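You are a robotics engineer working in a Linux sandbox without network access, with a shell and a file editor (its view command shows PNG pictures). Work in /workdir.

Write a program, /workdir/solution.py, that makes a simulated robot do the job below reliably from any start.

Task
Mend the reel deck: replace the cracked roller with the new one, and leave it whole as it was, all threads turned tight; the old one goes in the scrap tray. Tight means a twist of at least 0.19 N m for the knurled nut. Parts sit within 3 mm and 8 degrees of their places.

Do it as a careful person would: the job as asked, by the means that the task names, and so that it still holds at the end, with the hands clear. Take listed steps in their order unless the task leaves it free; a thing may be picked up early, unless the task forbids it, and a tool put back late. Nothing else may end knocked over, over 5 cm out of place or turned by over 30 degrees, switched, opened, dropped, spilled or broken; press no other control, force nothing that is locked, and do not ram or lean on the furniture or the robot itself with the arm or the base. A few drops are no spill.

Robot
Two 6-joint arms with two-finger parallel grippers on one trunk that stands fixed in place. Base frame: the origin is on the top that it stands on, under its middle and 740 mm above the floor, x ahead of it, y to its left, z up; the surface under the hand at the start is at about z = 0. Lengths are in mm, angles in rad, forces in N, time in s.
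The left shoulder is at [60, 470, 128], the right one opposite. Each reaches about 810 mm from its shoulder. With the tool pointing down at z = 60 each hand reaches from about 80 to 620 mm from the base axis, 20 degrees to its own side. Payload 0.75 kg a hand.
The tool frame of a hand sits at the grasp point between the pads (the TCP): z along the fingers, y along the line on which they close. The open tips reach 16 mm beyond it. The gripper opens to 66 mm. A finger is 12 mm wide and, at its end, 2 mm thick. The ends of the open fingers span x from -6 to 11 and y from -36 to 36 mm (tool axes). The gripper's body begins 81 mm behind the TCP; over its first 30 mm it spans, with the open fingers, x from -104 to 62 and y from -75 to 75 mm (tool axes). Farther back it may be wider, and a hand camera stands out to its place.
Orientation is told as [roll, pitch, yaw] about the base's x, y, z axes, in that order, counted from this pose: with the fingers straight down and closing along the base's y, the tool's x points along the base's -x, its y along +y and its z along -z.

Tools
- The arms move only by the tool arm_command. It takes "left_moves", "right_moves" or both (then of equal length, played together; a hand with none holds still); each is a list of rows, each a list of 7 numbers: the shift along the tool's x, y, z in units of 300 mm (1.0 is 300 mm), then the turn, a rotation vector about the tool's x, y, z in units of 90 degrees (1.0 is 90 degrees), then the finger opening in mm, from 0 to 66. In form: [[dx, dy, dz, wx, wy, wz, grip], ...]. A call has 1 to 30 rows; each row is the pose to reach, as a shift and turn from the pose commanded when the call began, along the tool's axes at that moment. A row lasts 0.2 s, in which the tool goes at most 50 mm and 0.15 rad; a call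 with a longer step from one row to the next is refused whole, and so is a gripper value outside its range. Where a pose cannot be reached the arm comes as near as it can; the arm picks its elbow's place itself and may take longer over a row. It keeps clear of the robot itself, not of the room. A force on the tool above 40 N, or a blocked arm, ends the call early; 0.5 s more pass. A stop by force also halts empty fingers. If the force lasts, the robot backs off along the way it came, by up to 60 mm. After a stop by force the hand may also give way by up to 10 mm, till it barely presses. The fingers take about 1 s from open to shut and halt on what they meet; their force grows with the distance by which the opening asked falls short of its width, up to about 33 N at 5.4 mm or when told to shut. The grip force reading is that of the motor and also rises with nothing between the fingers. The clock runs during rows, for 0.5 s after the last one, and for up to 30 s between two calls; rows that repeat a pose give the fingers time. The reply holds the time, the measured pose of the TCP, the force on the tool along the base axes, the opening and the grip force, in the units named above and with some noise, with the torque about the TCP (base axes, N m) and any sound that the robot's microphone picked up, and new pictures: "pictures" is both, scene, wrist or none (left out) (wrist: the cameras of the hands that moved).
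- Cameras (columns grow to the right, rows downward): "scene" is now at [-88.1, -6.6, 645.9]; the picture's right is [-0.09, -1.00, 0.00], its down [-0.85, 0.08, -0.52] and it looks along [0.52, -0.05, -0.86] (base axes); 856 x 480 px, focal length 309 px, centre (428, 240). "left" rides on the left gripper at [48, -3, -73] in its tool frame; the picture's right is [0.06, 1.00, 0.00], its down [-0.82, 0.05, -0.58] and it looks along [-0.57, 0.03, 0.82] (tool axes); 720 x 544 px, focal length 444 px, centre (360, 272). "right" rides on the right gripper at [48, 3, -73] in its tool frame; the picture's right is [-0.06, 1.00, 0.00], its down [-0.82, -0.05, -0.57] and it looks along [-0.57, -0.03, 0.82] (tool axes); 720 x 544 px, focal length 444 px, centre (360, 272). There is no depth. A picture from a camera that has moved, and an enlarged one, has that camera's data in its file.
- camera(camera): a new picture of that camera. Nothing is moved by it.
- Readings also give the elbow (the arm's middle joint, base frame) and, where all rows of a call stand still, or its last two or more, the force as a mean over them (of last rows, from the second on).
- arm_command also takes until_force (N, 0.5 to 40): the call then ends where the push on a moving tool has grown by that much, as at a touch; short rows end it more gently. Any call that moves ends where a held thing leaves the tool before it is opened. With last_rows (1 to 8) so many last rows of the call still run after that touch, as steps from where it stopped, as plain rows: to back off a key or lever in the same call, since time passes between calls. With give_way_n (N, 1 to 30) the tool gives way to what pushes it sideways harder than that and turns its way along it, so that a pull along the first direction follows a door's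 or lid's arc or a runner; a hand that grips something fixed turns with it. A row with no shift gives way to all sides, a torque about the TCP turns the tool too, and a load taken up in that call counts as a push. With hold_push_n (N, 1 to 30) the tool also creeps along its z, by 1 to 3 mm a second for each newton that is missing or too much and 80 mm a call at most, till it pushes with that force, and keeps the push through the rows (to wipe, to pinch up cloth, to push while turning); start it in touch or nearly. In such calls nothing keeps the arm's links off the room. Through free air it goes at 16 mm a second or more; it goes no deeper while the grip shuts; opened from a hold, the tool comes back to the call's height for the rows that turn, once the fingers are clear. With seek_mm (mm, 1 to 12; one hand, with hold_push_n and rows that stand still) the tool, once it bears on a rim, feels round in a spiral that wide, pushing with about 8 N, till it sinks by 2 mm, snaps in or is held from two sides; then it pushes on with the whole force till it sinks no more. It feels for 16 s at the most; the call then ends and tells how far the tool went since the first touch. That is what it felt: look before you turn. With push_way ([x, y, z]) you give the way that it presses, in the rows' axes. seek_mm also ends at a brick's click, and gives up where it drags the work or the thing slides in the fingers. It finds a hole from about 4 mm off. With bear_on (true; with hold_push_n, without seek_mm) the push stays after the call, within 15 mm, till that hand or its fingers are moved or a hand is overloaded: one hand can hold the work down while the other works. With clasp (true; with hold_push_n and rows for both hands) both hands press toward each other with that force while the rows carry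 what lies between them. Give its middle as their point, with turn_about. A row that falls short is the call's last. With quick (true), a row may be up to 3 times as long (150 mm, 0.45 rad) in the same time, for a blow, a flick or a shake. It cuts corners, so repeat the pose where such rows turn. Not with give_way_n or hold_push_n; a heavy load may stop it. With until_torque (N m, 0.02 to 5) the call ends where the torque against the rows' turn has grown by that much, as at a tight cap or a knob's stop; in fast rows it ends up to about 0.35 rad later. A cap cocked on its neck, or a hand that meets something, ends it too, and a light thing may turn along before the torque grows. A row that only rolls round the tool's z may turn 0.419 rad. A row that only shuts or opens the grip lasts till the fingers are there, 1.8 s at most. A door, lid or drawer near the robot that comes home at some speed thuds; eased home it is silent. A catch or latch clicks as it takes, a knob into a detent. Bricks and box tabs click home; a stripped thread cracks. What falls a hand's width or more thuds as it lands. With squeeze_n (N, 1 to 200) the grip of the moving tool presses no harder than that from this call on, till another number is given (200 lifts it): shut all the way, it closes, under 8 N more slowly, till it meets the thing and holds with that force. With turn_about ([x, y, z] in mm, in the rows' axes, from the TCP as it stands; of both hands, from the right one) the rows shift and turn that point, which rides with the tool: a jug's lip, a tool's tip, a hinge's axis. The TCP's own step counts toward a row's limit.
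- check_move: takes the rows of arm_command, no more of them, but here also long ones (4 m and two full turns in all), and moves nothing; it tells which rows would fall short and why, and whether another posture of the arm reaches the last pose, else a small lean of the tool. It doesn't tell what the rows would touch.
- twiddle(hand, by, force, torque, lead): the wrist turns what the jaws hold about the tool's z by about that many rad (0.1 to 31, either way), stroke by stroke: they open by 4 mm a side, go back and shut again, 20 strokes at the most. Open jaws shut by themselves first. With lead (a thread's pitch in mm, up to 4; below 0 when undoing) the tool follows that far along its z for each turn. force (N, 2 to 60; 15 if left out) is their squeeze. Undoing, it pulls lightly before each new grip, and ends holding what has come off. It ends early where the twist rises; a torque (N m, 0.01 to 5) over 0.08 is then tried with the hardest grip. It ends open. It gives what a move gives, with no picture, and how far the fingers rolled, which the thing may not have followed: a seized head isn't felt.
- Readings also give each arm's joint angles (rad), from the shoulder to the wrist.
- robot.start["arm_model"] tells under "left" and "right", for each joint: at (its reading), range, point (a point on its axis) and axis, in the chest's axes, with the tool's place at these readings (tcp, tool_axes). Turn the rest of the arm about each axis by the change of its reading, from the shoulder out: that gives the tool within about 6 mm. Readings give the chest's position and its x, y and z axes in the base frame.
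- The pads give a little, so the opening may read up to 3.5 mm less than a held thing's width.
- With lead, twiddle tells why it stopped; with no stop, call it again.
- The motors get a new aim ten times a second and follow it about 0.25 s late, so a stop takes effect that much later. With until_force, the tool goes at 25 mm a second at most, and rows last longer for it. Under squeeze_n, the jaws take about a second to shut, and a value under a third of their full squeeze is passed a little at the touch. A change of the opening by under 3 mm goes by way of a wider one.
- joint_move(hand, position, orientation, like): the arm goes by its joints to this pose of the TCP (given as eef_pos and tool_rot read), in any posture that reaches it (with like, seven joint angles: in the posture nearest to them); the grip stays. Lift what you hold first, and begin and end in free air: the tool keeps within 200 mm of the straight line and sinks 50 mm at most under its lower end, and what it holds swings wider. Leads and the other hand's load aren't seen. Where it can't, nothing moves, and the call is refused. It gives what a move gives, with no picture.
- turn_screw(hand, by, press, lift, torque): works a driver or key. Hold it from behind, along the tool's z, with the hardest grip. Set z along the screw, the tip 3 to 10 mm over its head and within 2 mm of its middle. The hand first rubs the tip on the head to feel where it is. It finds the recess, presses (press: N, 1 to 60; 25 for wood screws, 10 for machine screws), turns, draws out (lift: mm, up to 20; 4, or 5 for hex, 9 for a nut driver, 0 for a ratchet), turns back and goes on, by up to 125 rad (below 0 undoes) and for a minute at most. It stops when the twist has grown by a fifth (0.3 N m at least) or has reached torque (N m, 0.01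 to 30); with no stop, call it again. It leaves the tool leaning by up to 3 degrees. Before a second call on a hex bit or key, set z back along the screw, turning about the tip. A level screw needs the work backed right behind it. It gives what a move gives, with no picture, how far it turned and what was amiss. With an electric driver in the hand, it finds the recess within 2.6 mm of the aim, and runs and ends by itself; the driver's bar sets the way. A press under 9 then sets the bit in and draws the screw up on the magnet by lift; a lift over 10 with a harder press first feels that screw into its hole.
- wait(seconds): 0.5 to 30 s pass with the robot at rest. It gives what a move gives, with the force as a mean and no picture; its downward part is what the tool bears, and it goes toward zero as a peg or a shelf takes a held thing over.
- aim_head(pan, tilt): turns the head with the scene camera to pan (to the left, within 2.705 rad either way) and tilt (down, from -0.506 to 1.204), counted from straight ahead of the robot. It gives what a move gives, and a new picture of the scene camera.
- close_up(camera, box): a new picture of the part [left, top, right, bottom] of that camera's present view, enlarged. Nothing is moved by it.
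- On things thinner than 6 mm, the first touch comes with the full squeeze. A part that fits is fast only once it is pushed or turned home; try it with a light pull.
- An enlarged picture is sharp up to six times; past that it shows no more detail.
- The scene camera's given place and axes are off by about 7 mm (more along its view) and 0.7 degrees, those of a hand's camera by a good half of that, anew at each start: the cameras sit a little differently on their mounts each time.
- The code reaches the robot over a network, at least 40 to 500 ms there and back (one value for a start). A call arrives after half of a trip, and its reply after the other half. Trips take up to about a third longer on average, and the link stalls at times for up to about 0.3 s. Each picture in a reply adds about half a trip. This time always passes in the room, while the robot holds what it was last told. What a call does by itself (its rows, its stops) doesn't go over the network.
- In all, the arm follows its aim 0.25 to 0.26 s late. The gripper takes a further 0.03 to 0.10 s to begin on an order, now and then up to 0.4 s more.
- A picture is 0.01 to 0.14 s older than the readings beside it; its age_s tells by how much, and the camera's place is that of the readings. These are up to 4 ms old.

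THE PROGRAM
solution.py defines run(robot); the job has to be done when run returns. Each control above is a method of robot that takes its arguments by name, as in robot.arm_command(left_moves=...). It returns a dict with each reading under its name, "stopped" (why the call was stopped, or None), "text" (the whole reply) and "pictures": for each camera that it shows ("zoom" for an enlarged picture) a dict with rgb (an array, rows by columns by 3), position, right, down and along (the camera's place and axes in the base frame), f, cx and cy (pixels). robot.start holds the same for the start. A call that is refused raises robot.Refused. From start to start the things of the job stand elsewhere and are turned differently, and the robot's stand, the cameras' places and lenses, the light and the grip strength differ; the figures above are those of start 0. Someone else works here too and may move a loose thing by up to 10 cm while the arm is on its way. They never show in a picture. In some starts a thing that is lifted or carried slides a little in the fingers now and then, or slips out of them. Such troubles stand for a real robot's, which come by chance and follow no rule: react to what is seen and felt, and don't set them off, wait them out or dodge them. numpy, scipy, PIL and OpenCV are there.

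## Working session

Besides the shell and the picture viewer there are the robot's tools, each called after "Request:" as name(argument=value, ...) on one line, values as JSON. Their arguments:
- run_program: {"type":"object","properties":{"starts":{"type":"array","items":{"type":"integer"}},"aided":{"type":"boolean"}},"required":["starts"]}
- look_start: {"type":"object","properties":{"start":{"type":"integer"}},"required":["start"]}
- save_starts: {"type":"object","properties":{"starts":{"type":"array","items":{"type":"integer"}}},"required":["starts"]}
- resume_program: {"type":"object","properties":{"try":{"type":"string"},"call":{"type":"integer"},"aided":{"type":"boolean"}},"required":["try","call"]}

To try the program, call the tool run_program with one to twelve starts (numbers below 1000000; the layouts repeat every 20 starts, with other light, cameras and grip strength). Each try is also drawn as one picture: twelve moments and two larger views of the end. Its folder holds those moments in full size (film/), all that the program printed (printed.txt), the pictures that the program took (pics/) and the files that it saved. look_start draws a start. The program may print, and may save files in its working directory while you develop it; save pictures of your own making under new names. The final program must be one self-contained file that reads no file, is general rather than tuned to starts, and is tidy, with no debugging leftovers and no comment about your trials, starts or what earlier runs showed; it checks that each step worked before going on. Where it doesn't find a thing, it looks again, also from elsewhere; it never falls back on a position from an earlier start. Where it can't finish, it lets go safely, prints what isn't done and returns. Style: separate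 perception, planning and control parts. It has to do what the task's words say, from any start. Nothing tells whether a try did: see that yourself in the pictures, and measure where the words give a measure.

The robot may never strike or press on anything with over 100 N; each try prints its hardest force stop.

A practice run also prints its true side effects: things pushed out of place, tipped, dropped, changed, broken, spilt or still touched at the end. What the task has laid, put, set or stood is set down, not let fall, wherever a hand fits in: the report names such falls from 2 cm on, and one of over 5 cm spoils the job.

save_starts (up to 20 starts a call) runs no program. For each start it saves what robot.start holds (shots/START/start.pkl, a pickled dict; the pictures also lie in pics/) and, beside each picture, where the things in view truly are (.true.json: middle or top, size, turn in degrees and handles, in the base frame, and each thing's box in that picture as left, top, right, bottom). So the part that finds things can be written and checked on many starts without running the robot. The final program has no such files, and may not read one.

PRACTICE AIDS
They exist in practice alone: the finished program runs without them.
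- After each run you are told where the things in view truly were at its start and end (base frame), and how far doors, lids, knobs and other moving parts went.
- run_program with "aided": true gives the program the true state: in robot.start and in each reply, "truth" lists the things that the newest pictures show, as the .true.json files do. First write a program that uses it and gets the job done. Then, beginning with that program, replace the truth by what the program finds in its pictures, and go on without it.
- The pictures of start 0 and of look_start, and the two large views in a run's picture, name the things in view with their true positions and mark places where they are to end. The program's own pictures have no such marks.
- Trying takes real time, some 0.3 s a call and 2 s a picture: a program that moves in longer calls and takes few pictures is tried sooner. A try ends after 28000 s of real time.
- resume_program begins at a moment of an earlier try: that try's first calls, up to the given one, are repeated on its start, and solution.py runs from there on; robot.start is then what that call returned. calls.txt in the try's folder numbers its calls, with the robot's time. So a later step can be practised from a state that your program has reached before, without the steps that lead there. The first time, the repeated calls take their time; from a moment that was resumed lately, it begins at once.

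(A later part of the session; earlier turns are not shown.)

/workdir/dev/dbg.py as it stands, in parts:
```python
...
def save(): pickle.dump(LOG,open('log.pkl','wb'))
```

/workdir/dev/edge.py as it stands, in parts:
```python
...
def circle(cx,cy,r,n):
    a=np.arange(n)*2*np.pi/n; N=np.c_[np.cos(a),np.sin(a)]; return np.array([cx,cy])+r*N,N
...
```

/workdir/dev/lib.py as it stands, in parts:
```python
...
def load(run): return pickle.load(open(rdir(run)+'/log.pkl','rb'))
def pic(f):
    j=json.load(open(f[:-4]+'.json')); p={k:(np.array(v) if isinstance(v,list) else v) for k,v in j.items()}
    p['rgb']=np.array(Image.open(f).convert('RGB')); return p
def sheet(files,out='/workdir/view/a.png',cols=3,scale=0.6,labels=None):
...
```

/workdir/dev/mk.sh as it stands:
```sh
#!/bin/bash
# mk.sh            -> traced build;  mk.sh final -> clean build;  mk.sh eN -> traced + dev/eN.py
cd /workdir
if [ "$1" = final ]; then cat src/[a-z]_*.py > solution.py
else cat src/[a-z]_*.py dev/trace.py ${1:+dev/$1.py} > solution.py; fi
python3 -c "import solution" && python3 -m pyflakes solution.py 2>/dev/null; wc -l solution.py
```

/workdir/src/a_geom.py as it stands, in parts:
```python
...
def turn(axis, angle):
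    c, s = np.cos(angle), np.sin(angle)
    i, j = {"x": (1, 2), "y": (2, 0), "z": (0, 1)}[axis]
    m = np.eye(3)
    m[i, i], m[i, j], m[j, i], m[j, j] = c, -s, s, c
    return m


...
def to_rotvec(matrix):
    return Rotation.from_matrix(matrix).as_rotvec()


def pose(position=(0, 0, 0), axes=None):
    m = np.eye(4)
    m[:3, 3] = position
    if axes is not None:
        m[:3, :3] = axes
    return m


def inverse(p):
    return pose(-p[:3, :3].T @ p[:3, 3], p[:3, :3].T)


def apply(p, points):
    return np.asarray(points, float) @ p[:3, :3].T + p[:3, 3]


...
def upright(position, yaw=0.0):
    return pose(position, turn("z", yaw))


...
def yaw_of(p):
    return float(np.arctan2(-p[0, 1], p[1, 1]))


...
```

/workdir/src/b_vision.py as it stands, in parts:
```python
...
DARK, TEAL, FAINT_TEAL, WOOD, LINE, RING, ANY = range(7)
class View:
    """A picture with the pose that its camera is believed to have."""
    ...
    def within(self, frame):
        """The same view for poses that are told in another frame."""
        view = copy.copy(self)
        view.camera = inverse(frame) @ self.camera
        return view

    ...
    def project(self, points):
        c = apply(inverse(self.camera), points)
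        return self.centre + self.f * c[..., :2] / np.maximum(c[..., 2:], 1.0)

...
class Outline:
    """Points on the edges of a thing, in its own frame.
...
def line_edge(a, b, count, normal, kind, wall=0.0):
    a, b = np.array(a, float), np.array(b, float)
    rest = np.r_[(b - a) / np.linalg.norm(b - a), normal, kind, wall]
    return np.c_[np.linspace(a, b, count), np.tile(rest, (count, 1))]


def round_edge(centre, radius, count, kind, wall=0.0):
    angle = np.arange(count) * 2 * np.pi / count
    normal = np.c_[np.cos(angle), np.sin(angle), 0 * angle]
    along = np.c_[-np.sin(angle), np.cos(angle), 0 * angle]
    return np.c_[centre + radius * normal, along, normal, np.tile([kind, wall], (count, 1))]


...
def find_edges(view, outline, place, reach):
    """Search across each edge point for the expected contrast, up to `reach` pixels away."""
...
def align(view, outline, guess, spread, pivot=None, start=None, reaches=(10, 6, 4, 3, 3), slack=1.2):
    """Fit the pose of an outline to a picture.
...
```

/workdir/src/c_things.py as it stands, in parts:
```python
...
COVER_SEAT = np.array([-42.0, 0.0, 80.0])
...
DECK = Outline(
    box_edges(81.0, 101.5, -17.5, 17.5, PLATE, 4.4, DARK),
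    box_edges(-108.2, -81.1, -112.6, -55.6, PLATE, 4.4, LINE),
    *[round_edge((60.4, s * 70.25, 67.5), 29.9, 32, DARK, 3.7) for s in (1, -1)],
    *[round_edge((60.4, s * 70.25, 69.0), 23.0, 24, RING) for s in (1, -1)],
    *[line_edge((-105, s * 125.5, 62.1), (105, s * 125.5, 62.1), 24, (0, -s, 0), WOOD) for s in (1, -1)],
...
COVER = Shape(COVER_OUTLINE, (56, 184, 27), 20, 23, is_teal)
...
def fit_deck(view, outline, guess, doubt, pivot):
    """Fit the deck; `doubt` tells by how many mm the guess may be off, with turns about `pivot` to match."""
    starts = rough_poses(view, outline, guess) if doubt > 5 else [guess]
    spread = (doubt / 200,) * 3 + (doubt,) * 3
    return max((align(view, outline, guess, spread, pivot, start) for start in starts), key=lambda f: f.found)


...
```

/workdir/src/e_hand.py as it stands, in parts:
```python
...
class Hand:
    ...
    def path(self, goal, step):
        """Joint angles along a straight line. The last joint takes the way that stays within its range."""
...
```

```bash
cd /workdir && awk '/Done: fit the new roller/{f=1} f' runs/011_start1/printed.txt | cut -c1-270 | head -24; grep -n "cover" runs/011_start2/printed.txt | cut -c1-270 | head -12; grep -c . runs/011_start*/printed.txt; grep -h "trying\|>>" runs/011_start*/printed.txt | cut -c1-150 | sed 's/^\[[^]]*\] *//' | sort | uniq -c
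```

```text
Done: fit the new roller.
[347 t508] take left cover
[352 t517]  pick left cover
[356 t523]    look pic52 tcp [-198.41 94.82 87.53] Fz 4.7
[356 t523]   sight -> True 69/76 (5.4s) cover at [-198.79 93.74 0.83] tilt 0.5 | T [171.0, 117.0, 14.0] err [ 0.3 -3.2 0.3] yaw -87.0 tilt 0
[358 t530]    look pic53 tcp [-196.81 95.23 58.83] Fz 6.2
[358 t530]   sight -> True 61/69 cover at [-199.55 93.43 0.78] tilt 0.7 | T [171.0, 117.0, 14.0] err [-0.4 -3.5 0.3] yaw -87.0 tilt 0
[362 t536]   let_go left
the cover does not come away; trying again
[365 t542] take left cover
[365 t542]  pick left cover
[367 t544]    look pic54 tcp [-198.39 92.92 86.63] Fz 7.0
[367 t544]   sight -> True 70/75 (5.5s) cover at [-199.57 94.25 0.86] tilt 0.6 | T [170.0, 118.0, 14.0] err [ 0.6 -3.7 0.4] yaw -87.0 tilt 0
[369 t551]    look pic55 tcp [-198.81 95.52 59.73] Fz 5.3
[369 t551]   sight -> True 59/67 cover at [-200.46 94.1 0.7 ] tilt 0.7 | T [170.0, 118.0, 14.0] err [-0.3 -3.9 0.2] yaw -87.0 tilt 0
[374 t558]   look pic56 tcp [-199.7 93.71 58.23] Fz -9.1 held 42/52 [-0.93 -0.06 30.95] [0.4 0.2] w23.2 cover at [-200.1 93. 27.27] tilt 0.8 | T [169.0, 117.0, 40.0] err [ 1.1 -4. 0.8] yaw -88.0 tilt 0
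[374 t558] insert left cover
[380 t567]  look pic57 tcp [-18.98 -0.56 204.42] Fz 4.0 deck 40/40 d[1.85 0.28 0.8 ] 1.56deg held 35/52 [-0.96 -0.27 30.98] [0.4 0.3] w23.2 cover at [-19. -1.45 173.44] tilt 0.3 | T [351.0, 19.0, 186.0] err [-0. -0.4 0.9] yaw -92.0 tilt 1
[383 t571]  look pic58 tcp [-41.49 -0.04 166.72] Fz -8.9 deck 26/27 d[0. 0. 0.] 0.00deg held 40/52 [-1.08 -0.17 31.14] [0.5 0.2] w23.2 cover at [-41.38 -1.15 135.58] tilt 0.6 | T [327.0, 20.0, 148.0] err [ 1.6 -1. 1.1] yaw -89.0 tilt 1
[387 t574]  look pic59 tcp [-41.69 1.06 136.92] Fz -6.0 deck 5/9 d[0. 0. 0.] 0.00deg held 41/52 [-1.05 -0.21 30.98] [0.4 0.2] w23.2 cover at [-41.73 0.29 105.93] tilt 0.2 | T [326.0, 21.0, 118.0] err [ 2.3 -0.7 1.4] yaw -88.0 tilt 0
[393 t580]  look pic60 tcp [-40.48 -0.23 130.62] Fz -6.2 deck 3/8 d[0. 0. 0.] 0.00deg held 38/52 [-0.94 -0.32 30.64] [0.2 0.2] w23.2 cover at [-40.63 -1.08 99.98] tilt 0.1 | T [328.0, 20.0, 112.0] err [ 1.4 -1.1 1.5] yaw -88.0 tilt 1
[398 t585]  look pic61 tcp [-42.09 0.76 128.82] Fz 1.6 deck 3/7 d[0. 0. 0.] 0.00deg held 39/52 [-0.93 -0.28 30.73] [0.2 0.2] w23.2 cover at [-42.16 -0.11 98.09] tilt 0.2 | T [326.0, 21.0, 110.0] err [ 1.8 -1.1 1.6] yaw -88.0 tilt 0
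[400 t587]  look pic62 tcp [-42.48 -0.35 123.72] Fz 10.2 deck 3/7 d[0. 0. 0.] 0.00deg held 34/50 [ 1.48 -0.11 30.54] [-4.2 -0. ] w23.2 cover at [-42.26 1. 93.18] tilt 4.0 | T [326.0, 20.0, 105.0] err [1.6 0.1 1.6] yaw -88.0 tilt 4
[406 t593]  look pic63 tcp [-41.48 -0.24 138.32] Fz -2.4 deck 8/10 d[0. 0. 0.] 0.00deg held 39/53 [-0.21 0.06 31.49] [-5.9 -0.4] w23.2 cover at [-41.32 -2.87 106.94] tilt 1.6 | T [327.0, 19.0, 120.0] err [ 1.5 -2.2 0.4] yaw -89.0 tilt 1
63:[171 t266] take right cover
64:[171 t266]  pick right cover
66:[179 t276]   sight -> True 68/77 (4.4s) cover at [-41.98 0.7 79.8 ] tilt 0.4 | T [328.0, -30.0, 94.0] err [ 0. 0.8 -0.7] yaw -90.0 tilt 0
68:[181 t282]   sight -> True 50/70 cover at [-42.03 0.15 80.16] tilt 0.1 | T [328.0, -30.0, 94.0] err [-0.1 0.2 -0.3] yaw -90.0 tilt 0
69:[186 t288]   look pic25 tcp [-42.83 0.1 137.67] Fz -8.4 deck 14/14 d[0. 0. 0.] 0.00deg held 38/51 [-0.29 -0.07 30.58] [-0.1 0.5] w22.9 cover at [-42.63 0.19 107.1 ] tilt 0.9 | T [327.0, -30.0, 121.0] err [ 0.2 0.3 -0.4] yaw -90.0 tilt 1
70:[186 t288] put_aside right cover
71:[187 t288]  set_down cover [124. -92. 0.] yaw 0.00
72:[191 t296]   look pic27 tcp [-256.52 -66.9 48.17] Fz 4.8 held 40/51 [-0.26 -0.01 30.36] [-0.2 -0. ] w22.9 cover at [-256.61 -66.41 17.82] tilt 0.3 | T [115.0, -98.0, 31.0] err [-1.6 1.5 0.3] yaw -89.0 tilt 1
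75:[196 t301]   sight -> True 58/66 cover at [-262.1 -64.91 0.32] tilt 0.7 | T [110.0, -96.0, 14.0] err [-2.1 1.3 -0.2] yaw -90.0 tilt 0
77:Done: take off the cover.
135:[294 t441] take right cover
136:neither hand can get at the cover; trying again
runs/011_start0/printed.txt:327
runs/011_start1/printed.txt:234
runs/011_start2/printed.txt:144
      1 >> arm_command stopped in row 2 (left hand): the torque grew by the amount asked; the commanded pose is now the measured one
      1 >> arm_command stopped in row 6 (left hand): the torque grew by the amount asked; the commanded pose is now the measured one
      1 >> arm_command stopped in row 7 (right hand): the torque grew by the amount asked; the commanded pose is now the measured one
      4 neither hand can get at the cover; trying again
      1 the cover does not come away; trying again
      3 the cover does not go over its pins; trying again
      3 the cracked roller does not come away; trying again
      1 the left nut does not get tight; trying again
      1 the right hand does not get to its place; trying again
```

```bash
cd /workdir && cat >> dev/lib.py <<'E'
def rd(run,start): return f'/workdir/runs/{run:03d}_start{start}'
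def views(run,start):
    d=rd(run,start); V=pickle.load(open(d+'/views.pkl','rb')); fs=sorted(glob.glob(d+'/pics/*.png'),key=lambda f:int(os.path.basename(f).split('_')[0]))[3:]
    for v in V: v['file']=fs[v['pic']-1]
    return V
def mkview(v):
    p=pic(v['file']); w=View(p,v['camera']); w.hidden=np.unpackbits(v['hidden'])[:w.light.size].reshape(w.light.shape); return w
def overlay(w,items,gamma=0.7,zoom=1):
    im=(255*(w.rgb/255.)**gamma).astype(np.uint8)
    im=cv2.resize(im,None,fx=zoom,fy=zoom,interpolation=cv2.INTER_CUBIC)
    for w,outline,place in items:
        pts,px,n,ok,shown=find_edges(w,outline,place,3); uv=w.project(pts)
        for q,r,o,s,nn in zip(uv,px,ok,shown,n):
            if s: cv2.circle(im,tuple(np.round((q+.5)*zoom-.5).astype(int)),2,(0,255,0) if o and abs((q-r)@nn)<1.2 else (255,0,255),-1)
    return im
E
cat > /tmp/s.py <<'E'
exec(open('/workdir/dev/lib.py').read())
V=views(11,1); ims=[]
for k in (56,57,58,59,61,62):
    items=[]
    for v in V:
        if v['pic']==k:
            w=mkview(v); print(k,v['fn'],v['found'],v['shown'],v['place'][:3,3],np.degrees(to_rotvec(v['place'][:3,:3]@(v['args'][1][:3,:3].T))),np.degrees(yaw_of(v['place'])))
            items.append((w,COVER.outline if v['fn']=='fit_held' else DECK,v['place']))
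    ims.append(overlay(w,items))
sheet(ims,cols=3,scale=0.9)
E
python3 /tmp/s.py
```

```text
56 fit_held 42 52 [-0.93 -0.06 30.95] [ 0.18 -0.36  0.23] -89.77340037648946
57 fit_held 35 52 [-0.96 -0.27 30.98] [ 0.16 -0.04 -0.12] -89.89735256845817
57 fit_deck 40 40 [366.99  10.    -0.89] [-0.15  0.28  1.53] 1.0661497873342438
58 fit_held 40 52 [-1.08 -0.17 31.14] [-0.11 -0.08 -0.02] -89.91885631504857
58 fit_deck 26 27 [372.14   7.86   0.73] [-0.23 -0.36 -0.44] -0.9016231018673202
59 fit_held 41 52 [-1.05 -0.21 30.98] [ 0.01  0.09 -0.01] -89.92504993621742
59 fit_deck 5 9 [372.58  10.22   0.58] [-0.03 -0.36 -0.02] -0.48093712879732736
61 fit_held 39 52 [-0.93 -0.28 30.73] [-0.01 -0.03 -0.  ] -89.99898085499574
61 fit_deck 3 7 [371.61  10.28  -0.51] [-0.01 -0.18 -0.02] -0.4792086269024717
62 fit_held 34 50 [ 1.48 -0.11 30.54] [-0.25  4.38 -0.33] -90.33968141497975
62 fit_deck 3 7 [371.34  10.28  -0.47] [-0.01 -0.15 -0.02] -0.4819717804473868
```

View /workdir/view/a.png

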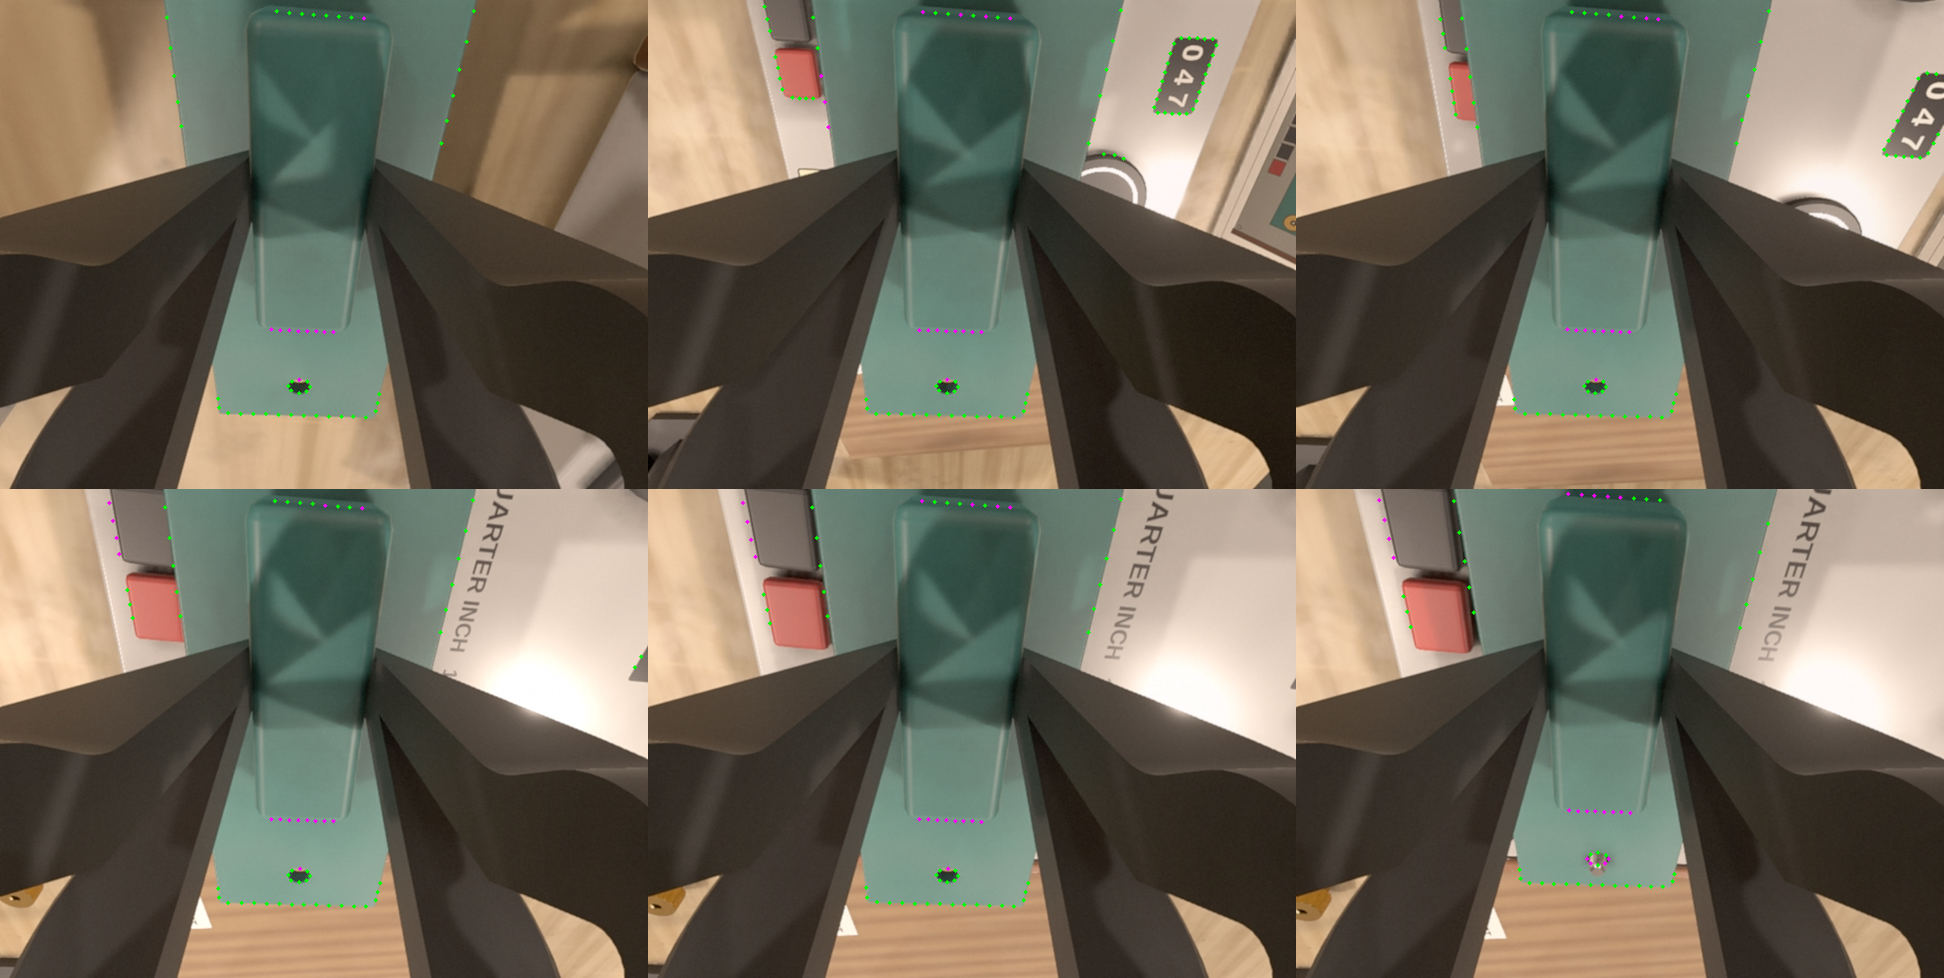

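```bash
cd /workdir
cat > dev/e1.py <<'E'
def run(robot):
    v=View(robot.camera(camera='scene')['pictures']['scene'])
    px=v.project(np.array([(x,20+y,z) for x in (250,490) for y in (-140,140) for z in (60,110)],float))
    box=np.r_[px.min(0),px.max(0)].astype(int).tolist(); print(box)
    r=robot.close_up(camera='scene',box=box); print(r['text'], r['pictures']['zoom']['rgb'].shape, r['pictures']['zoom']['f'], r.get('truth'))
    z=[[0,0,0,0,0,0,66]]
    for n in (2,2,2,2,2,2,2,2,6,6,6,6,6,6,6,6):
        r=robot.arm_command(right_moves=z*n); print(n,r['right_moment'],r['right_ft_force'])
    for n in range(8):
        r=robot.wait(seconds=1.0); print('w',r['right_moment'],r['right_ft_force'])
    print(r['text'])
E
dev/mk.sh e1
```

```text
1490 solution.py
```

Request:
resume_program(try="011_start1", call=398, aided=true)

```text
start 1: the program ran to its end; ended at 622 s after 26 calls; force stops 0; side effects: reel cover is still touched; picture: runs/012_start1/film.png
truly, at the start (base frame, mm): new roller middle [362.0, -173.0, 20.0], turned -120.0 degrees; head cover middle [328.0, 20.0, 94.0], turned -90.0 degrees; knurled nut middle [328.0, 95.0, 104.0], turned -90.0 degrees; knurled nut middle [328.0, -55.0, 104.0], turned -90.0 degrees; scrap tray inside top [405.0, 362.0, 4.0], turned -100.0 degrees; portable reel deck middle [370.0, 20.0, 52.0], turned -90.0 degrees; spares board middle [359.0, -292.0, 6.0], turned -82.0 degrees; scrap tray middle [405.0, 362.0, 15.0], turned -100.0 degrees; reel deck leaflet middle [645.0, 98.0, 133.0], turned -88.0 degrees
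truly, at the end (base frame, mm): new roller middle [328.0, -6.0, 75.0], turned -149.0 degrees; head cover middle [324.0, 22.0, 114.0], turned -88.0 degrees; knurled nut middle [131.0, 251.0, 12.0], turned 119.0 degrees; knurled nut middle [122.0, -230.0, 12.0], turned 118.0 degrees; cracked roller middle [412.0, 364.0, 13.0], turned -123.0 degrees; scrap tray inside top [406.0, 362.0, 4.0], turned -100.0 degrees; portable reel deck middle [370.0, 20.0, 52.0], turned -90.0 degrees; spares board middle [359.0, -292.0, 6.0], turned -82.0 degrees; film viewer plug middle [197.0, -635.0, 215.0], turned 90.0 degrees; reel deck leaflet middle [645.0, 98.0, 133.0], turned -88.0 degrees; scrap tray middle [406.0, 362.0, 15.0], turned -100.0 degrees; film viewer cord middle [214.0, -702.0, 134.0]; film viewer take-up reel middle [312.0, -729.0, 260.0], turned to 0.0 degrees (shut 0.0, open 360.0)
truly, parts that move: film viewer take-up reel turns from 0 (shut) to 360 (open) degrees: 0 at the start, 0 to 0 on the way, 0 at the end
: 90.0, 'tilt': 90, 'foot_top_z': [195.0, 235.0]}, {'name': 'reel deck leaflet', 'centre': [645.0, 98.0, 133.0], 'size': [420.0, 193.0, 265.0], 'yaw': -88.0, 'tilt': 0, 'foot_top_z': [0.0, 265.0]}, {'name': 'scrap tray', 'centre': [406.0, 362.0, 15.0], 'size': [170.0, 130.0, 30.0], 'yaw': -100.0, 'tilt': 0, 'foot_top_z': [0.0, 30.0]}, {'name': 'film viewer cord', 'centre': [214.0, -702.0, 134.0], 'corners': [[237.0, -807.0, 136.0], [237.0, -807.0, 136.0], [216.0, -634.0, 131.0], [205.0, -638.0, 172.0]], 'top_z': 185.0}, {'name': 'film viewer take-up reel', 'centre': [312.0, -729.0, 260.0], 'handles': [[340.0, -685.0, 260.0]], 'moves': 'turns', 'axis': [-1.0, 0.0, 0.0], 'pivot': [320.0, -730.0, 260.0], 'now': 0.0, 'shut_open': [0.0, 360.0]}]
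2 [-0.13, -0.05, -0.01] [2.0, 2.8, 1.7]
2 [-0.09, -0.02, -0.02] [0.4, 2.0, 0.9]
2 [-0.08, 0.01, -0.05] [0.5, -0.2, 1.7]
2 [-0.06, -0.01, -0.04] [0.8, 1.7, 0.9]
2 [-0.07, 0.0, 0.0] [0.4, 0.6, 0.6]
2 [-0.06, -0.04, -0.02] [1.1, 0.6, 1.0]
2 [-0.05, 0.0, 0.02] [-0.3, 1.5, 2.4]
2 [-0.05, 0.01, 0.0] [0.6, 1.8, 0.6]
6 [-0.07, 0.0, -0.02] [0.8, 0.8, 1.1]
6 [-0.04, -0.03, -0.03] [0.0, 0.5, 0.7]
6 [-0.05, 0.02, -0.03] [0.2, 0.0, 1.0]
6 [-0.07, -0.04, -0.03] [0.1, 0.0, -0.4]
6 [-0.05, 0.0, 0.0] [-0.1, 0.6, 0.0]
6 [-0.03, -0.02, -0.03] [0.4, 0.0, 0.3]
6 [-0.05, 0.02, 0.0] [1.1, 0.5, -0.6]
6 [-0.04, 0.0, -0.02] [0.5, 0.5, 0.9]
w [-0.04, 0.0, -0.05] [-0.4, 0.6, -0.3]
w [-0.04, -0.04, -0.01] [0.3, -0.1, 0.7]
w [-0.03, 0.0, -0.04] [0.6, 0.5, 0.6]
w [-0.04, -0.05, 0.03] [-0.8, -0.5, -0.5]
w [-0.04, 0.01, -0.04] [-0.4, 0.2, 0.1]
w [0.0, -0.02, -0.04] [0.4, 0.4, -0.2]
w [-0.02, 0.01, -0.03] [-0.2, 0.6, 1.1]
w [-0.02, 0.0, -0.01] [0.1, 0.0, -0.4]
clock: 622.1
left_eef_pos: [326.1, 19.4, 131.9]
left_tool_rot: [0.072, 0.028, -1.513]
left_ft_force: [1.5, -4.1, -1.6]
left_mean force: [1.9, -3.59, -1.12]
left_moment: [0.04, -0.05, 0.01]
left_gripper_width: 23.2
left_gripper_force: 33.6
left_joint angles: [1.066, 0.618, 0.0, 0.976, -0.077, 1.543, -0.447]
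left_elbow: [167.1, 275.1, 338.1]
right_eef_pos: [286.8, -352.2, 229.4]
right_tool_rot: [-0.014, 0.08, 0.648]
right_ft_force: [0.1, 0.0, -0.4]
right_mean force: [0.04, 0.28, 0.07]
right_moment: [-0.02, 0.0, -0.01]
right_gripper_width: 65.7
right_gripper_force: 0.1
right_joint angles: [0.501, -0.29, 0.0, 1.874, -0.026, 1.635, -0.15]
right_elbow: [35.1, -484.0, 432.9]
chest position: [-0.1, 0.1, 128.0]
chest axes: [[1.0, 0.0, 0.0], [0.0, 1.0, 0.0], [0.0, 0.0, 1.0]]
head pan, tilt: [-0.002, 1.065]
```

```bash
cd /workdir; ls runs/012_start1/pics; head -c 600 runs/012_start1/printed.txt; cp $(ls runs/012_start1/pics/*zoom.png | head -1) view/a.png
```

```text
447_left.json
447_left.png
448_scene.json
448_scene.png
449_zoom.json
449_zoom.png
[345, 132, 488, 232]
4.80 times; it has an f, cx and cy of its own (480, 856, 3) 1545.3 [{'name': 'new roller', 'centre': [328.0, -6.0, 75.0], 'size': [30.0, 30.0, 18.0], 'yaw': -149.0, 'tilt': 0, 'foot_top_z': [66.0, 84.0]}, {'name': 'head cover', 'centre': [326.0, 21.0, 110.0], 'size': [184.0, 56.0, 27.0], 'yaw': -88.0, 'tilt': 0, 'foot_top_z': [96.0, 124.0]}, {'name': 'knurled nut', 'centre': [131.0, 251.0, 12.0], 'size': [26.0, 26.0, 23.0], 'yaw': 119.0, 'tilt': 0, 'foot_top_z': [0.0, 23.0]}, {'name': 'knurled nut', 'centre': [122.0, -230.0, 12.0], 'size': [26.0, 26.0, 23.0], 'yaw': 118.0,
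```

View /workdir/view/a.png

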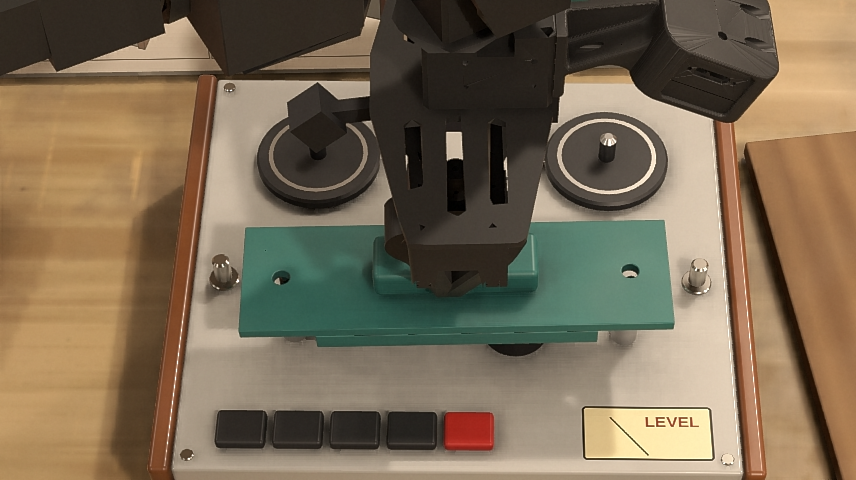

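```bash
cd /workdir && cat > /tmp/s.py <<'E'
exec(open('/workdir/dev/lib.py').read())
w=View(pic(rd(12,1)+'/pics/449_zoom.png'))
deck=upright((370,20,0))
f=fit_deck(w,DECK,deck,10,deck[:3,3]); print(f.found,f.shown,f.place[:3,3],np.degrees(to_rotvec(f.place[:3,:3])))
v=w.within(f.place)
g=pose(COVER_SEAT+(0,0,17))
for sp in ((.02,.02,.05,4,4,4),(.005,.005,.05,4,4,4),(.02,.02,.05,4,4,0.5)):
    c=align(v,COVER.outline,g,sp,apply(g,(0,0,13)),reaches=(12,8,5,3,3)); print(c.found,c.shown,c.place[:3,3],np.degrees(to_rotvec(c.place[:3,:3])))
im=overlay(w,[(v,DECK,pose()),(v,COVER.outline,c.place)],zoom=3,gamma=0.8)
Image.fromarray(im[550:1440,450:2300]).save('view/a.png')
E
python3 /tmp/s.py
```

```text
233 272 [369.49  10.28   0.83] [ 0.21 -0.22 -0.47]
95 126 [-44.56   0.98  97.39] [-0.16  1.6   1.79]
85 126 [-44.89   0.97  97.44] [-0.06 -0.02  1.87]
95 126 [-44.39   0.99  97.17] [-0.13  1.56  1.81]
```

View /workdir/view/a.png

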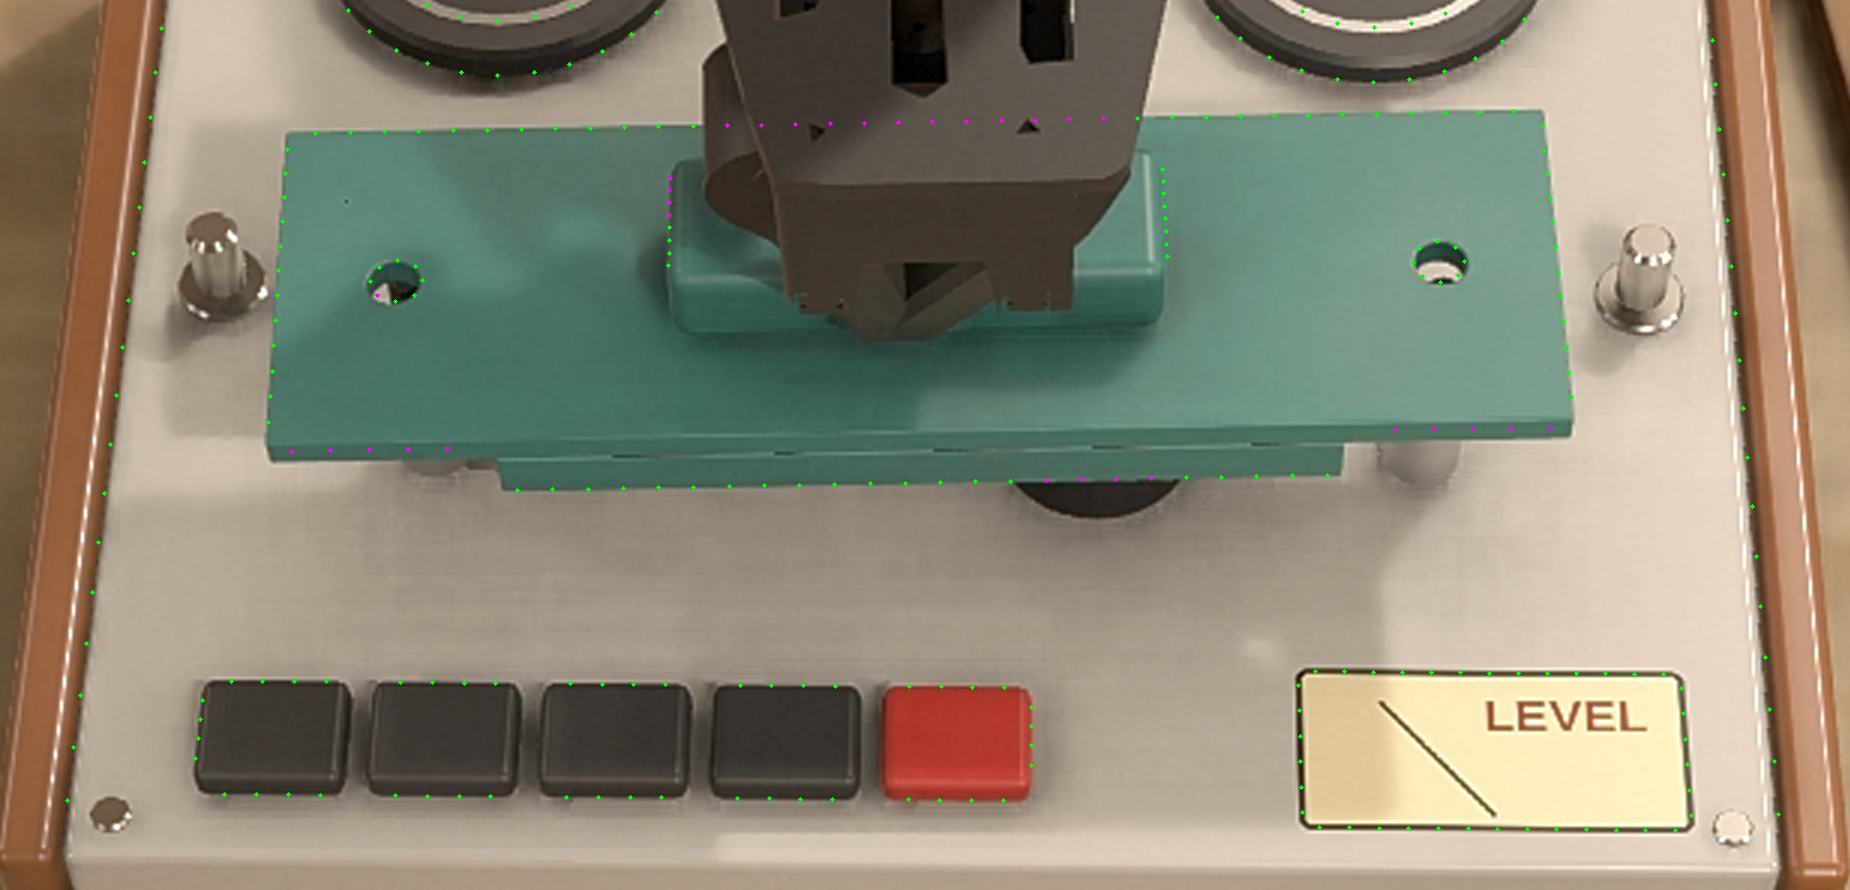

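```bash
cd /workdir && cat > /tmp/s.py <<'E'
exec(open('/workdir/dev/lib.py').read())
groups=dict(
 rear=line_edge((28,-88,13),(28,88,13),36,(1,0,0),TEAL,2.8),
 endL=line_edge((-25,92,13),(25,92,13),12,(0,1,0),TEAL,2.8),
 endR=line_edge((-25,-92,13),(25,-92,13),12,(0,-1,0),TEAL,2.8),
 front=np.vstack([line_edge((-28,s*67,13),(-28,s*89,13),8,(-1,0,0),TEAL,2.8) for s in (1,-1)]),
 skirt=line_edge((-28,-55,13),(-28,55,13),24,(-1,0,0),TEAL,13),
 holes=np.vstack([round_edge((0,s*75,13),3.7,12,ANY) for s in (1,-1)]))
def resid(v,place):
    out=''
    for n,r in groups.items():
        pts,px,nn,ok,sh=find_edges(v,Outline(r),place,8); uv=v.project(pts)
        d=((px-uv)*nn).sum(1)*np.linalg.norm(pts-v.camera[:3,3],axis=1)/v.f
        if ok.sum()>2: out+=f' {n} {np.median(d[ok]):.2f}({ok.sum()})'
    return out
base=Outline(*[groups[k] for k in ('rear','endL','endR','front','holes')])
w=View(pic(rd(12,1)+'/pics/449_zoom.png')); deck=upright((370,20,0))
f=fit_deck(w,DECK,deck,10,deck[:3,3]); v=w.within(f.place); g=pose(COVER_SEAT+(-2,1,17),turn('z',0.03))
c=align(v,base,g,(.01,.002,.05,4,4,4),apply(g,(0,0,13)),reaches=(8,5,3,3)); print(c.found,c.shown,c.place[:3,3],np.degrees(to_rotvec(c.place[:3,:3])),resid(v,c.place))
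for run,st in ((11,0),(11,1),(11,2)):
  for x in views(run,st):
    if x['fn']=='fit_resting' and x['args'][0]=='COVER':
        v=mkview(x); g=upright(x['place'][:3,3],yaw_of(x['place']))
        c=align(v,base,g,(.003,.003,.05,4,4,4),apply(g,(0,0,13)),reaches=(8,5,3,3))
        print(st,x['pic'],'eye',apply(inverse(g),v.camera[:3,3]).round(),c.found,c.shown,(c.place-g)[:3,3],resid(v,c.place))
E
python3 /tmp/s.py
```

```text
81 100 [-45.28   0.98  97.81] [-0.18 -0.05  1.77]  rear 0.02(24) endL -0.06(12) endR -0.03(12) front 0.23(16) skirt -0.91(24) holes -1.82(19)
0 23 eye [ -2. -48. 163.] 49 58 [ 0.09  0.13 -0.34]  rear -0.00(26) endL -0.07(12) front 0.03(8) skirt 0.23(14) holes -0.57(12)
0 24 eye [ -3. -48. 133.] 42 51 [ 0.12  1.14 -0.71]  rear -0.00(19) endL 0.02(12) front -0.04(8) skirt 0.34(12) holes -0.63(11)
0 28 eye [  2. -48. 148.] 58 58 [ 0.1   0.6  -0.65]  rear 0.01(26) endL -0.04(12) front 0.00(8) skirt 0.32(10) holes -0.15(12)
0 56 eye [ -1. -49. 165.] 58 58 [ 0.1   0.47 -0.53]  rear 0.01(26) endL -0.04(12) front -0.01(8) skirt 0.23(15) holes -0.21(12)
0 57 eye [ -1. -47. 136.] 52 52 [ 0.12  0.59 -0.52]  rear 0.01(20) endL -0.07(12) front 0.00(8) skirt 0.30(10) holes -0.13(12)
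0 64 eye [ -1. -48. 148.] 44 52 [ 0.15  1.37 -0.67]  rear -0.00(20) endL 0.01(12) front -0.04(8) skirt 0.24(13) holes -0.33(12)
1 23 eye [ -0.  42. 152.] 43 51 [ 0.22 -0.37 -1.2 ]  rear 0.00(19) endR 1.43(12) front 0.03(8) skirt 0.46(19) holes -1.19(10)
1 24 eye [ -1.  42. 122.] 42 50 [ 0.18 -0.08 -0.71]  rear -0.00(18) endR -0.03(12) front 0.01(8) skirt 0.47(11) holes -0.10(9)
1 28 eye [  4.  42. 137.] 56 57 [ 0.09 -0.12 -0.19]  rear 0.02(25) endR -0.03(12) front -0.01(8) skirt 0.13(8) holes -0.32(12)
1 52 eye [  0.  43. 153.] 57 57 [ 0.05 -0.09  0.01]  rear 0.02(25) endR -0.01(12) front 0.00(8) skirt 0.01(19) holes -0.38(12)
1 53 eye [  3.  44. 124.] 49 51 [-0.    0.17  0.29]  rear 0.03(19) endR -0.00(12) front -0.01(8) skirt -0.14(9) holes -0.31(12)
1 54 eye [  1.  41. 152.] 53 56 [ 0.06 -0.16  0.04]  rear 0.02(24) endR -0.00(12) front 0.01(8) skirt 0.00(18) holes -0.34(12)
1 55 eye [  2.  44. 125.] 51 51 [0.02 0.06 0.18]  rear 0.03(19) endR -0.02(12) front -0.01(8) skirt -0.10(10) holes -0.28(12)
1 112 eye [  5.  84. 120.] 44 54 [ 0.2   0.85 -0.14]  rear 0.03(24) endR 0.09(12) front -0.01(6) skirt 0.14(10) holes -0.62(12)
1 113 eye [ -8.  39. 153.] 44 46 [ 0.14 -0.46 -0.33]  rear 0.02(14) endR -0.02(12) front 0.02(8) skirt 0.08(18) holes -0.32(12)
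1 114 eye [  2.  41. 124.] 51 51 [ 0.05 -0.21 -0.03]  rear 0.03(19) endR -0.04(12) front -0.01(8) skirt 0.03(10) holes -0.33(12)
2 23 eye [ -3. -43. 159.] 49 58 [ 0.21  0.56 -1.01]  rear 0.00(26) endL -0.03(12) front 0.03(8) skirt 0.44(12) holes -0.68(11)
2 24 eye [ -4. -43. 131.] 42 51 [ 0.39  1.65 -1.61]  rear -0.01(19) endL -0.01(12) front -0.00(8) skirt 0.75(10) holes -0.65(11)
2 28 eye [  2. -45. 144.] 52 57 [ 0.25  0.3  -1.23]  rear 0.02(25) endL -0.04(12) front -0.03(8) skirt 0.69(9) holes -0.27(12)
```

```bash
cd /workdir && grep -h -B5 -A1 "does not get to its place" runs/011_start*/printed.txt | cut -c1-250; cat > /tmp/s.py <<'E'
exec(open('/workdir/dev/lib.py').read())
for st in (0,1,2):
    L=pickle.load(open(rd(11,st)+'/log.pkl','rb'))
    for i,(n,name,kw,r) in enumerate(L):
        if kw.get('squeeze_n')==200:
            s='left' if 'left_moves' in kw else 'right'
            nx=L[i+1]
            if nx[1]=='arm_command' and abs(nx[2][s+'_moves'][-1][2])>0.01:
                z=lambda k:L[k][3][s+'_eef_pos'][2]
                print(st,n,s,'w',r[s+'_gripper_width'],'sink %.1f'%(z(i)-z(i-1)),'cmd %.1f'%(-300*nx[2][s+'_moves'][-1][2]),'rise %.1f'%(z(i+1)-z(i)),'F',r[s+'_ft_force'][2],nx[3][s+'_ft_force'][2],'| next %.1f %.1f'%(-300*L[i+2][2][s+'_moves'][-1][2],z(i+2)-z(i)),L[i+2][3][s+'_ft_force'][2], 'z %.0f'%z(i))
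E
python3 /tmp/s.py
```

```text
[300 t452]   sight -> True 86/103 new roller at [ -8.86 -189.99 10.87] tilt 1.1 | T [362.0, -173.0, 20.0] err [-0.9 2.8 -0.1] yaw -120.0 tilt 0
[306 t460]   look pic43 tcp [ -9.1 -189.67 59.65] Fz -7.9 held 62/77 [ 0.71 -0.01 21.09] [1.1 0.1] w28.5 new roller at [ -9.42 -190.2 38.56] tilt 1.4 | T [362.0, -173.0, 46.0] err [-1.5 2.6 1.6] yaw -120.0 tilt 1
[306 t460] insert right new roller
[312 t469]  look pic44 tcp [-40.41 -23.67 145.68] Fz 4.7 deck 100/100 d[ 0.04 0.24 -0.07] 0.33deg held 58/77 [ 0.06 -0.01 23.68] [-1.6 -0.4] w28.5 new roller at [-40.75 -24.04 122. ] tilt 2.7 | T [329.0, -4.0, 132.0] err [ 0.6 0.2 -1. ] yaw -148.0 ti
[314 t471]  look pic45 tcp [-42.29 -25.73 121.14] Fz 2.9 deck 87/91 d[-0.1 0.36 0.56] 0.17deg held 58/77 [ 0.05 -0. 23.36] [ 0.1 -0.1] w28.5 new roller at [-41.73 -25.43 97.8 ] tilt 1.8 | T [328.0, -6.0, 107.0] err [ 0. 0.4 -0.2] yaw -149.0 tilt 1
the right hand does not get to its place; trying again
[320 t478] take right new roller
0 79 left w 25.0 sink -0.3 cmd 31.5 rise 7.5 F 4.3 -7.9 | next 18.5 26.6 -6.9 z 126
0 162 right w 24.8 sink -0.5 cmd 29.1 rise 8.5 F 8.7 -5.7 | next 19.0 26.8 -7.7 z 125
0 186 right w 23.1 sink -0.6 cmd 31.8 rise 6.4 F 9.6 -8.3 | next 19.0 25.7 -7.9 z 111
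0 211 right w 28.6 sink -0.6 cmd 30.4 rise 7.1 F 10.4 -7.8 | next 19.0 26.4 -6.6 z 87
0 235 left w 28.6 sink -1.3 cmd 20.9 rise 3.1 F 9.2 -6.9 | next -6.3 0.0 -2.1 z 21
0 246 left w 28.6 sink -0.3 cmd 26.4 rise 5.0 F 8.4 -7.3 | next 19.1 25.1 -8.7 z 22
0 273 right w 28.2 sink -0.2 cmd 27.2 rise 12.2 F 3.4 -7.1 | next 19.1 30.8 -8.7 z 32
0 313 right w 23.1 sink -0.2 cmd 25.0 rise 7.9 F 8.2 -8.4 | next 19.1 26.7 -8.0 z 32
0 342 right w 24.8 sink -0.4 cmd 21.9 rise 12.3 F 11.3 -8.9 | next 19.2 31.4 -9.8 z 26
0 460 left w 25.0 sink -0.3 cmd 18.4 rise 8.7 F 10.2 -10.6 | next 19.2 27.5 -9.6 z 26
1 83 left w 25.1 sink 0.1 cmd 11.4 rise 6.0 F -0.1 -7.9 | next 18.9 26.5 -8.5 z 126
1 190 right w 24.7 sink 0.1 cmd 28.7 rise 10.8 F 0.0 -4.6 | next 19.2 30.3 -5.8 z 124
1 220 left w 23.2 sink 0.0 cmd 16.3 rise 12.1 F 0.0 -8.1 | next 18.7 33.0 -6.4 z 110
1 250 left w 28.5 sink 0.2 cmd 7.6 rise 1.2 F 0.2 -10.8 | next -6.0 2.5 -5.5 z 87
1 266 left w 28.5 sink 0.5 cmd 23.1 rise 18.2 F 0.2 -7.3 | next -13.8 29.0 -7.2 z 88
1 303 right w 28.5 sink 0.2 cmd 22.5 rise 6.3 F -0.2 -7.1 | next 19.0 25.9 -7.9 z 34
1 360 left w 23.2 sink -0.4 cmd 22.6 rise 4.3 F 7.7 -9.2 | next -22.8 -0.1 7.2 z 32
1 371 left w 23.2 sink -2.0 cmd 24.3 rise 8.0 F 5.3 -9.1 | next 19.1 26.6 -9.1 z 31
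1 635 left w 23.2 sink 1.0 cmd 10.1 rise 7.8 F -2.3 -10.2 | next 19.1 26.1 -8.9 z 34
2 78 left w 25.2 sink -2.2 cmd 31.4 rise 9.5 F 0.6 -8.5 | next 16.6 25.5 -7.5 z 125
2 159 right w 24.8 sink -0.4 cmd 30.6 rise 9.0 F 7.9 -8.7 | next 19.0 27.7 -9.2 z 123
2 183 right w 22.9 sink -0.2 cmd 32.8 rise 7.2 F 12.6 -8.1 | next 19.0 27.1 -8.4 z 110
2 207 right w 28.5 sink -1.1 cmd 28.9 rise 7.7 F 6.3 -4.4 | next 19.1 24.9 -7.2 z 84
2 231 left w 28.5 sink -0.5 cmd 22.6 rise 4.2 F 2.9 -6.0 | next -7.8 0.9 -1.4 z 22
2 242 left w 28.5 sink -0.8 cmd 25.7 rise 5.8 F 8.4 -5.8 | next 19.1 24.5 -6.2 z 22
2 271 right w 28.9 sink -1.0 cmd 21.5 rise 11.6 F 9.7 -9.2 | next 19.2 30.9 -7.9 z 30
```

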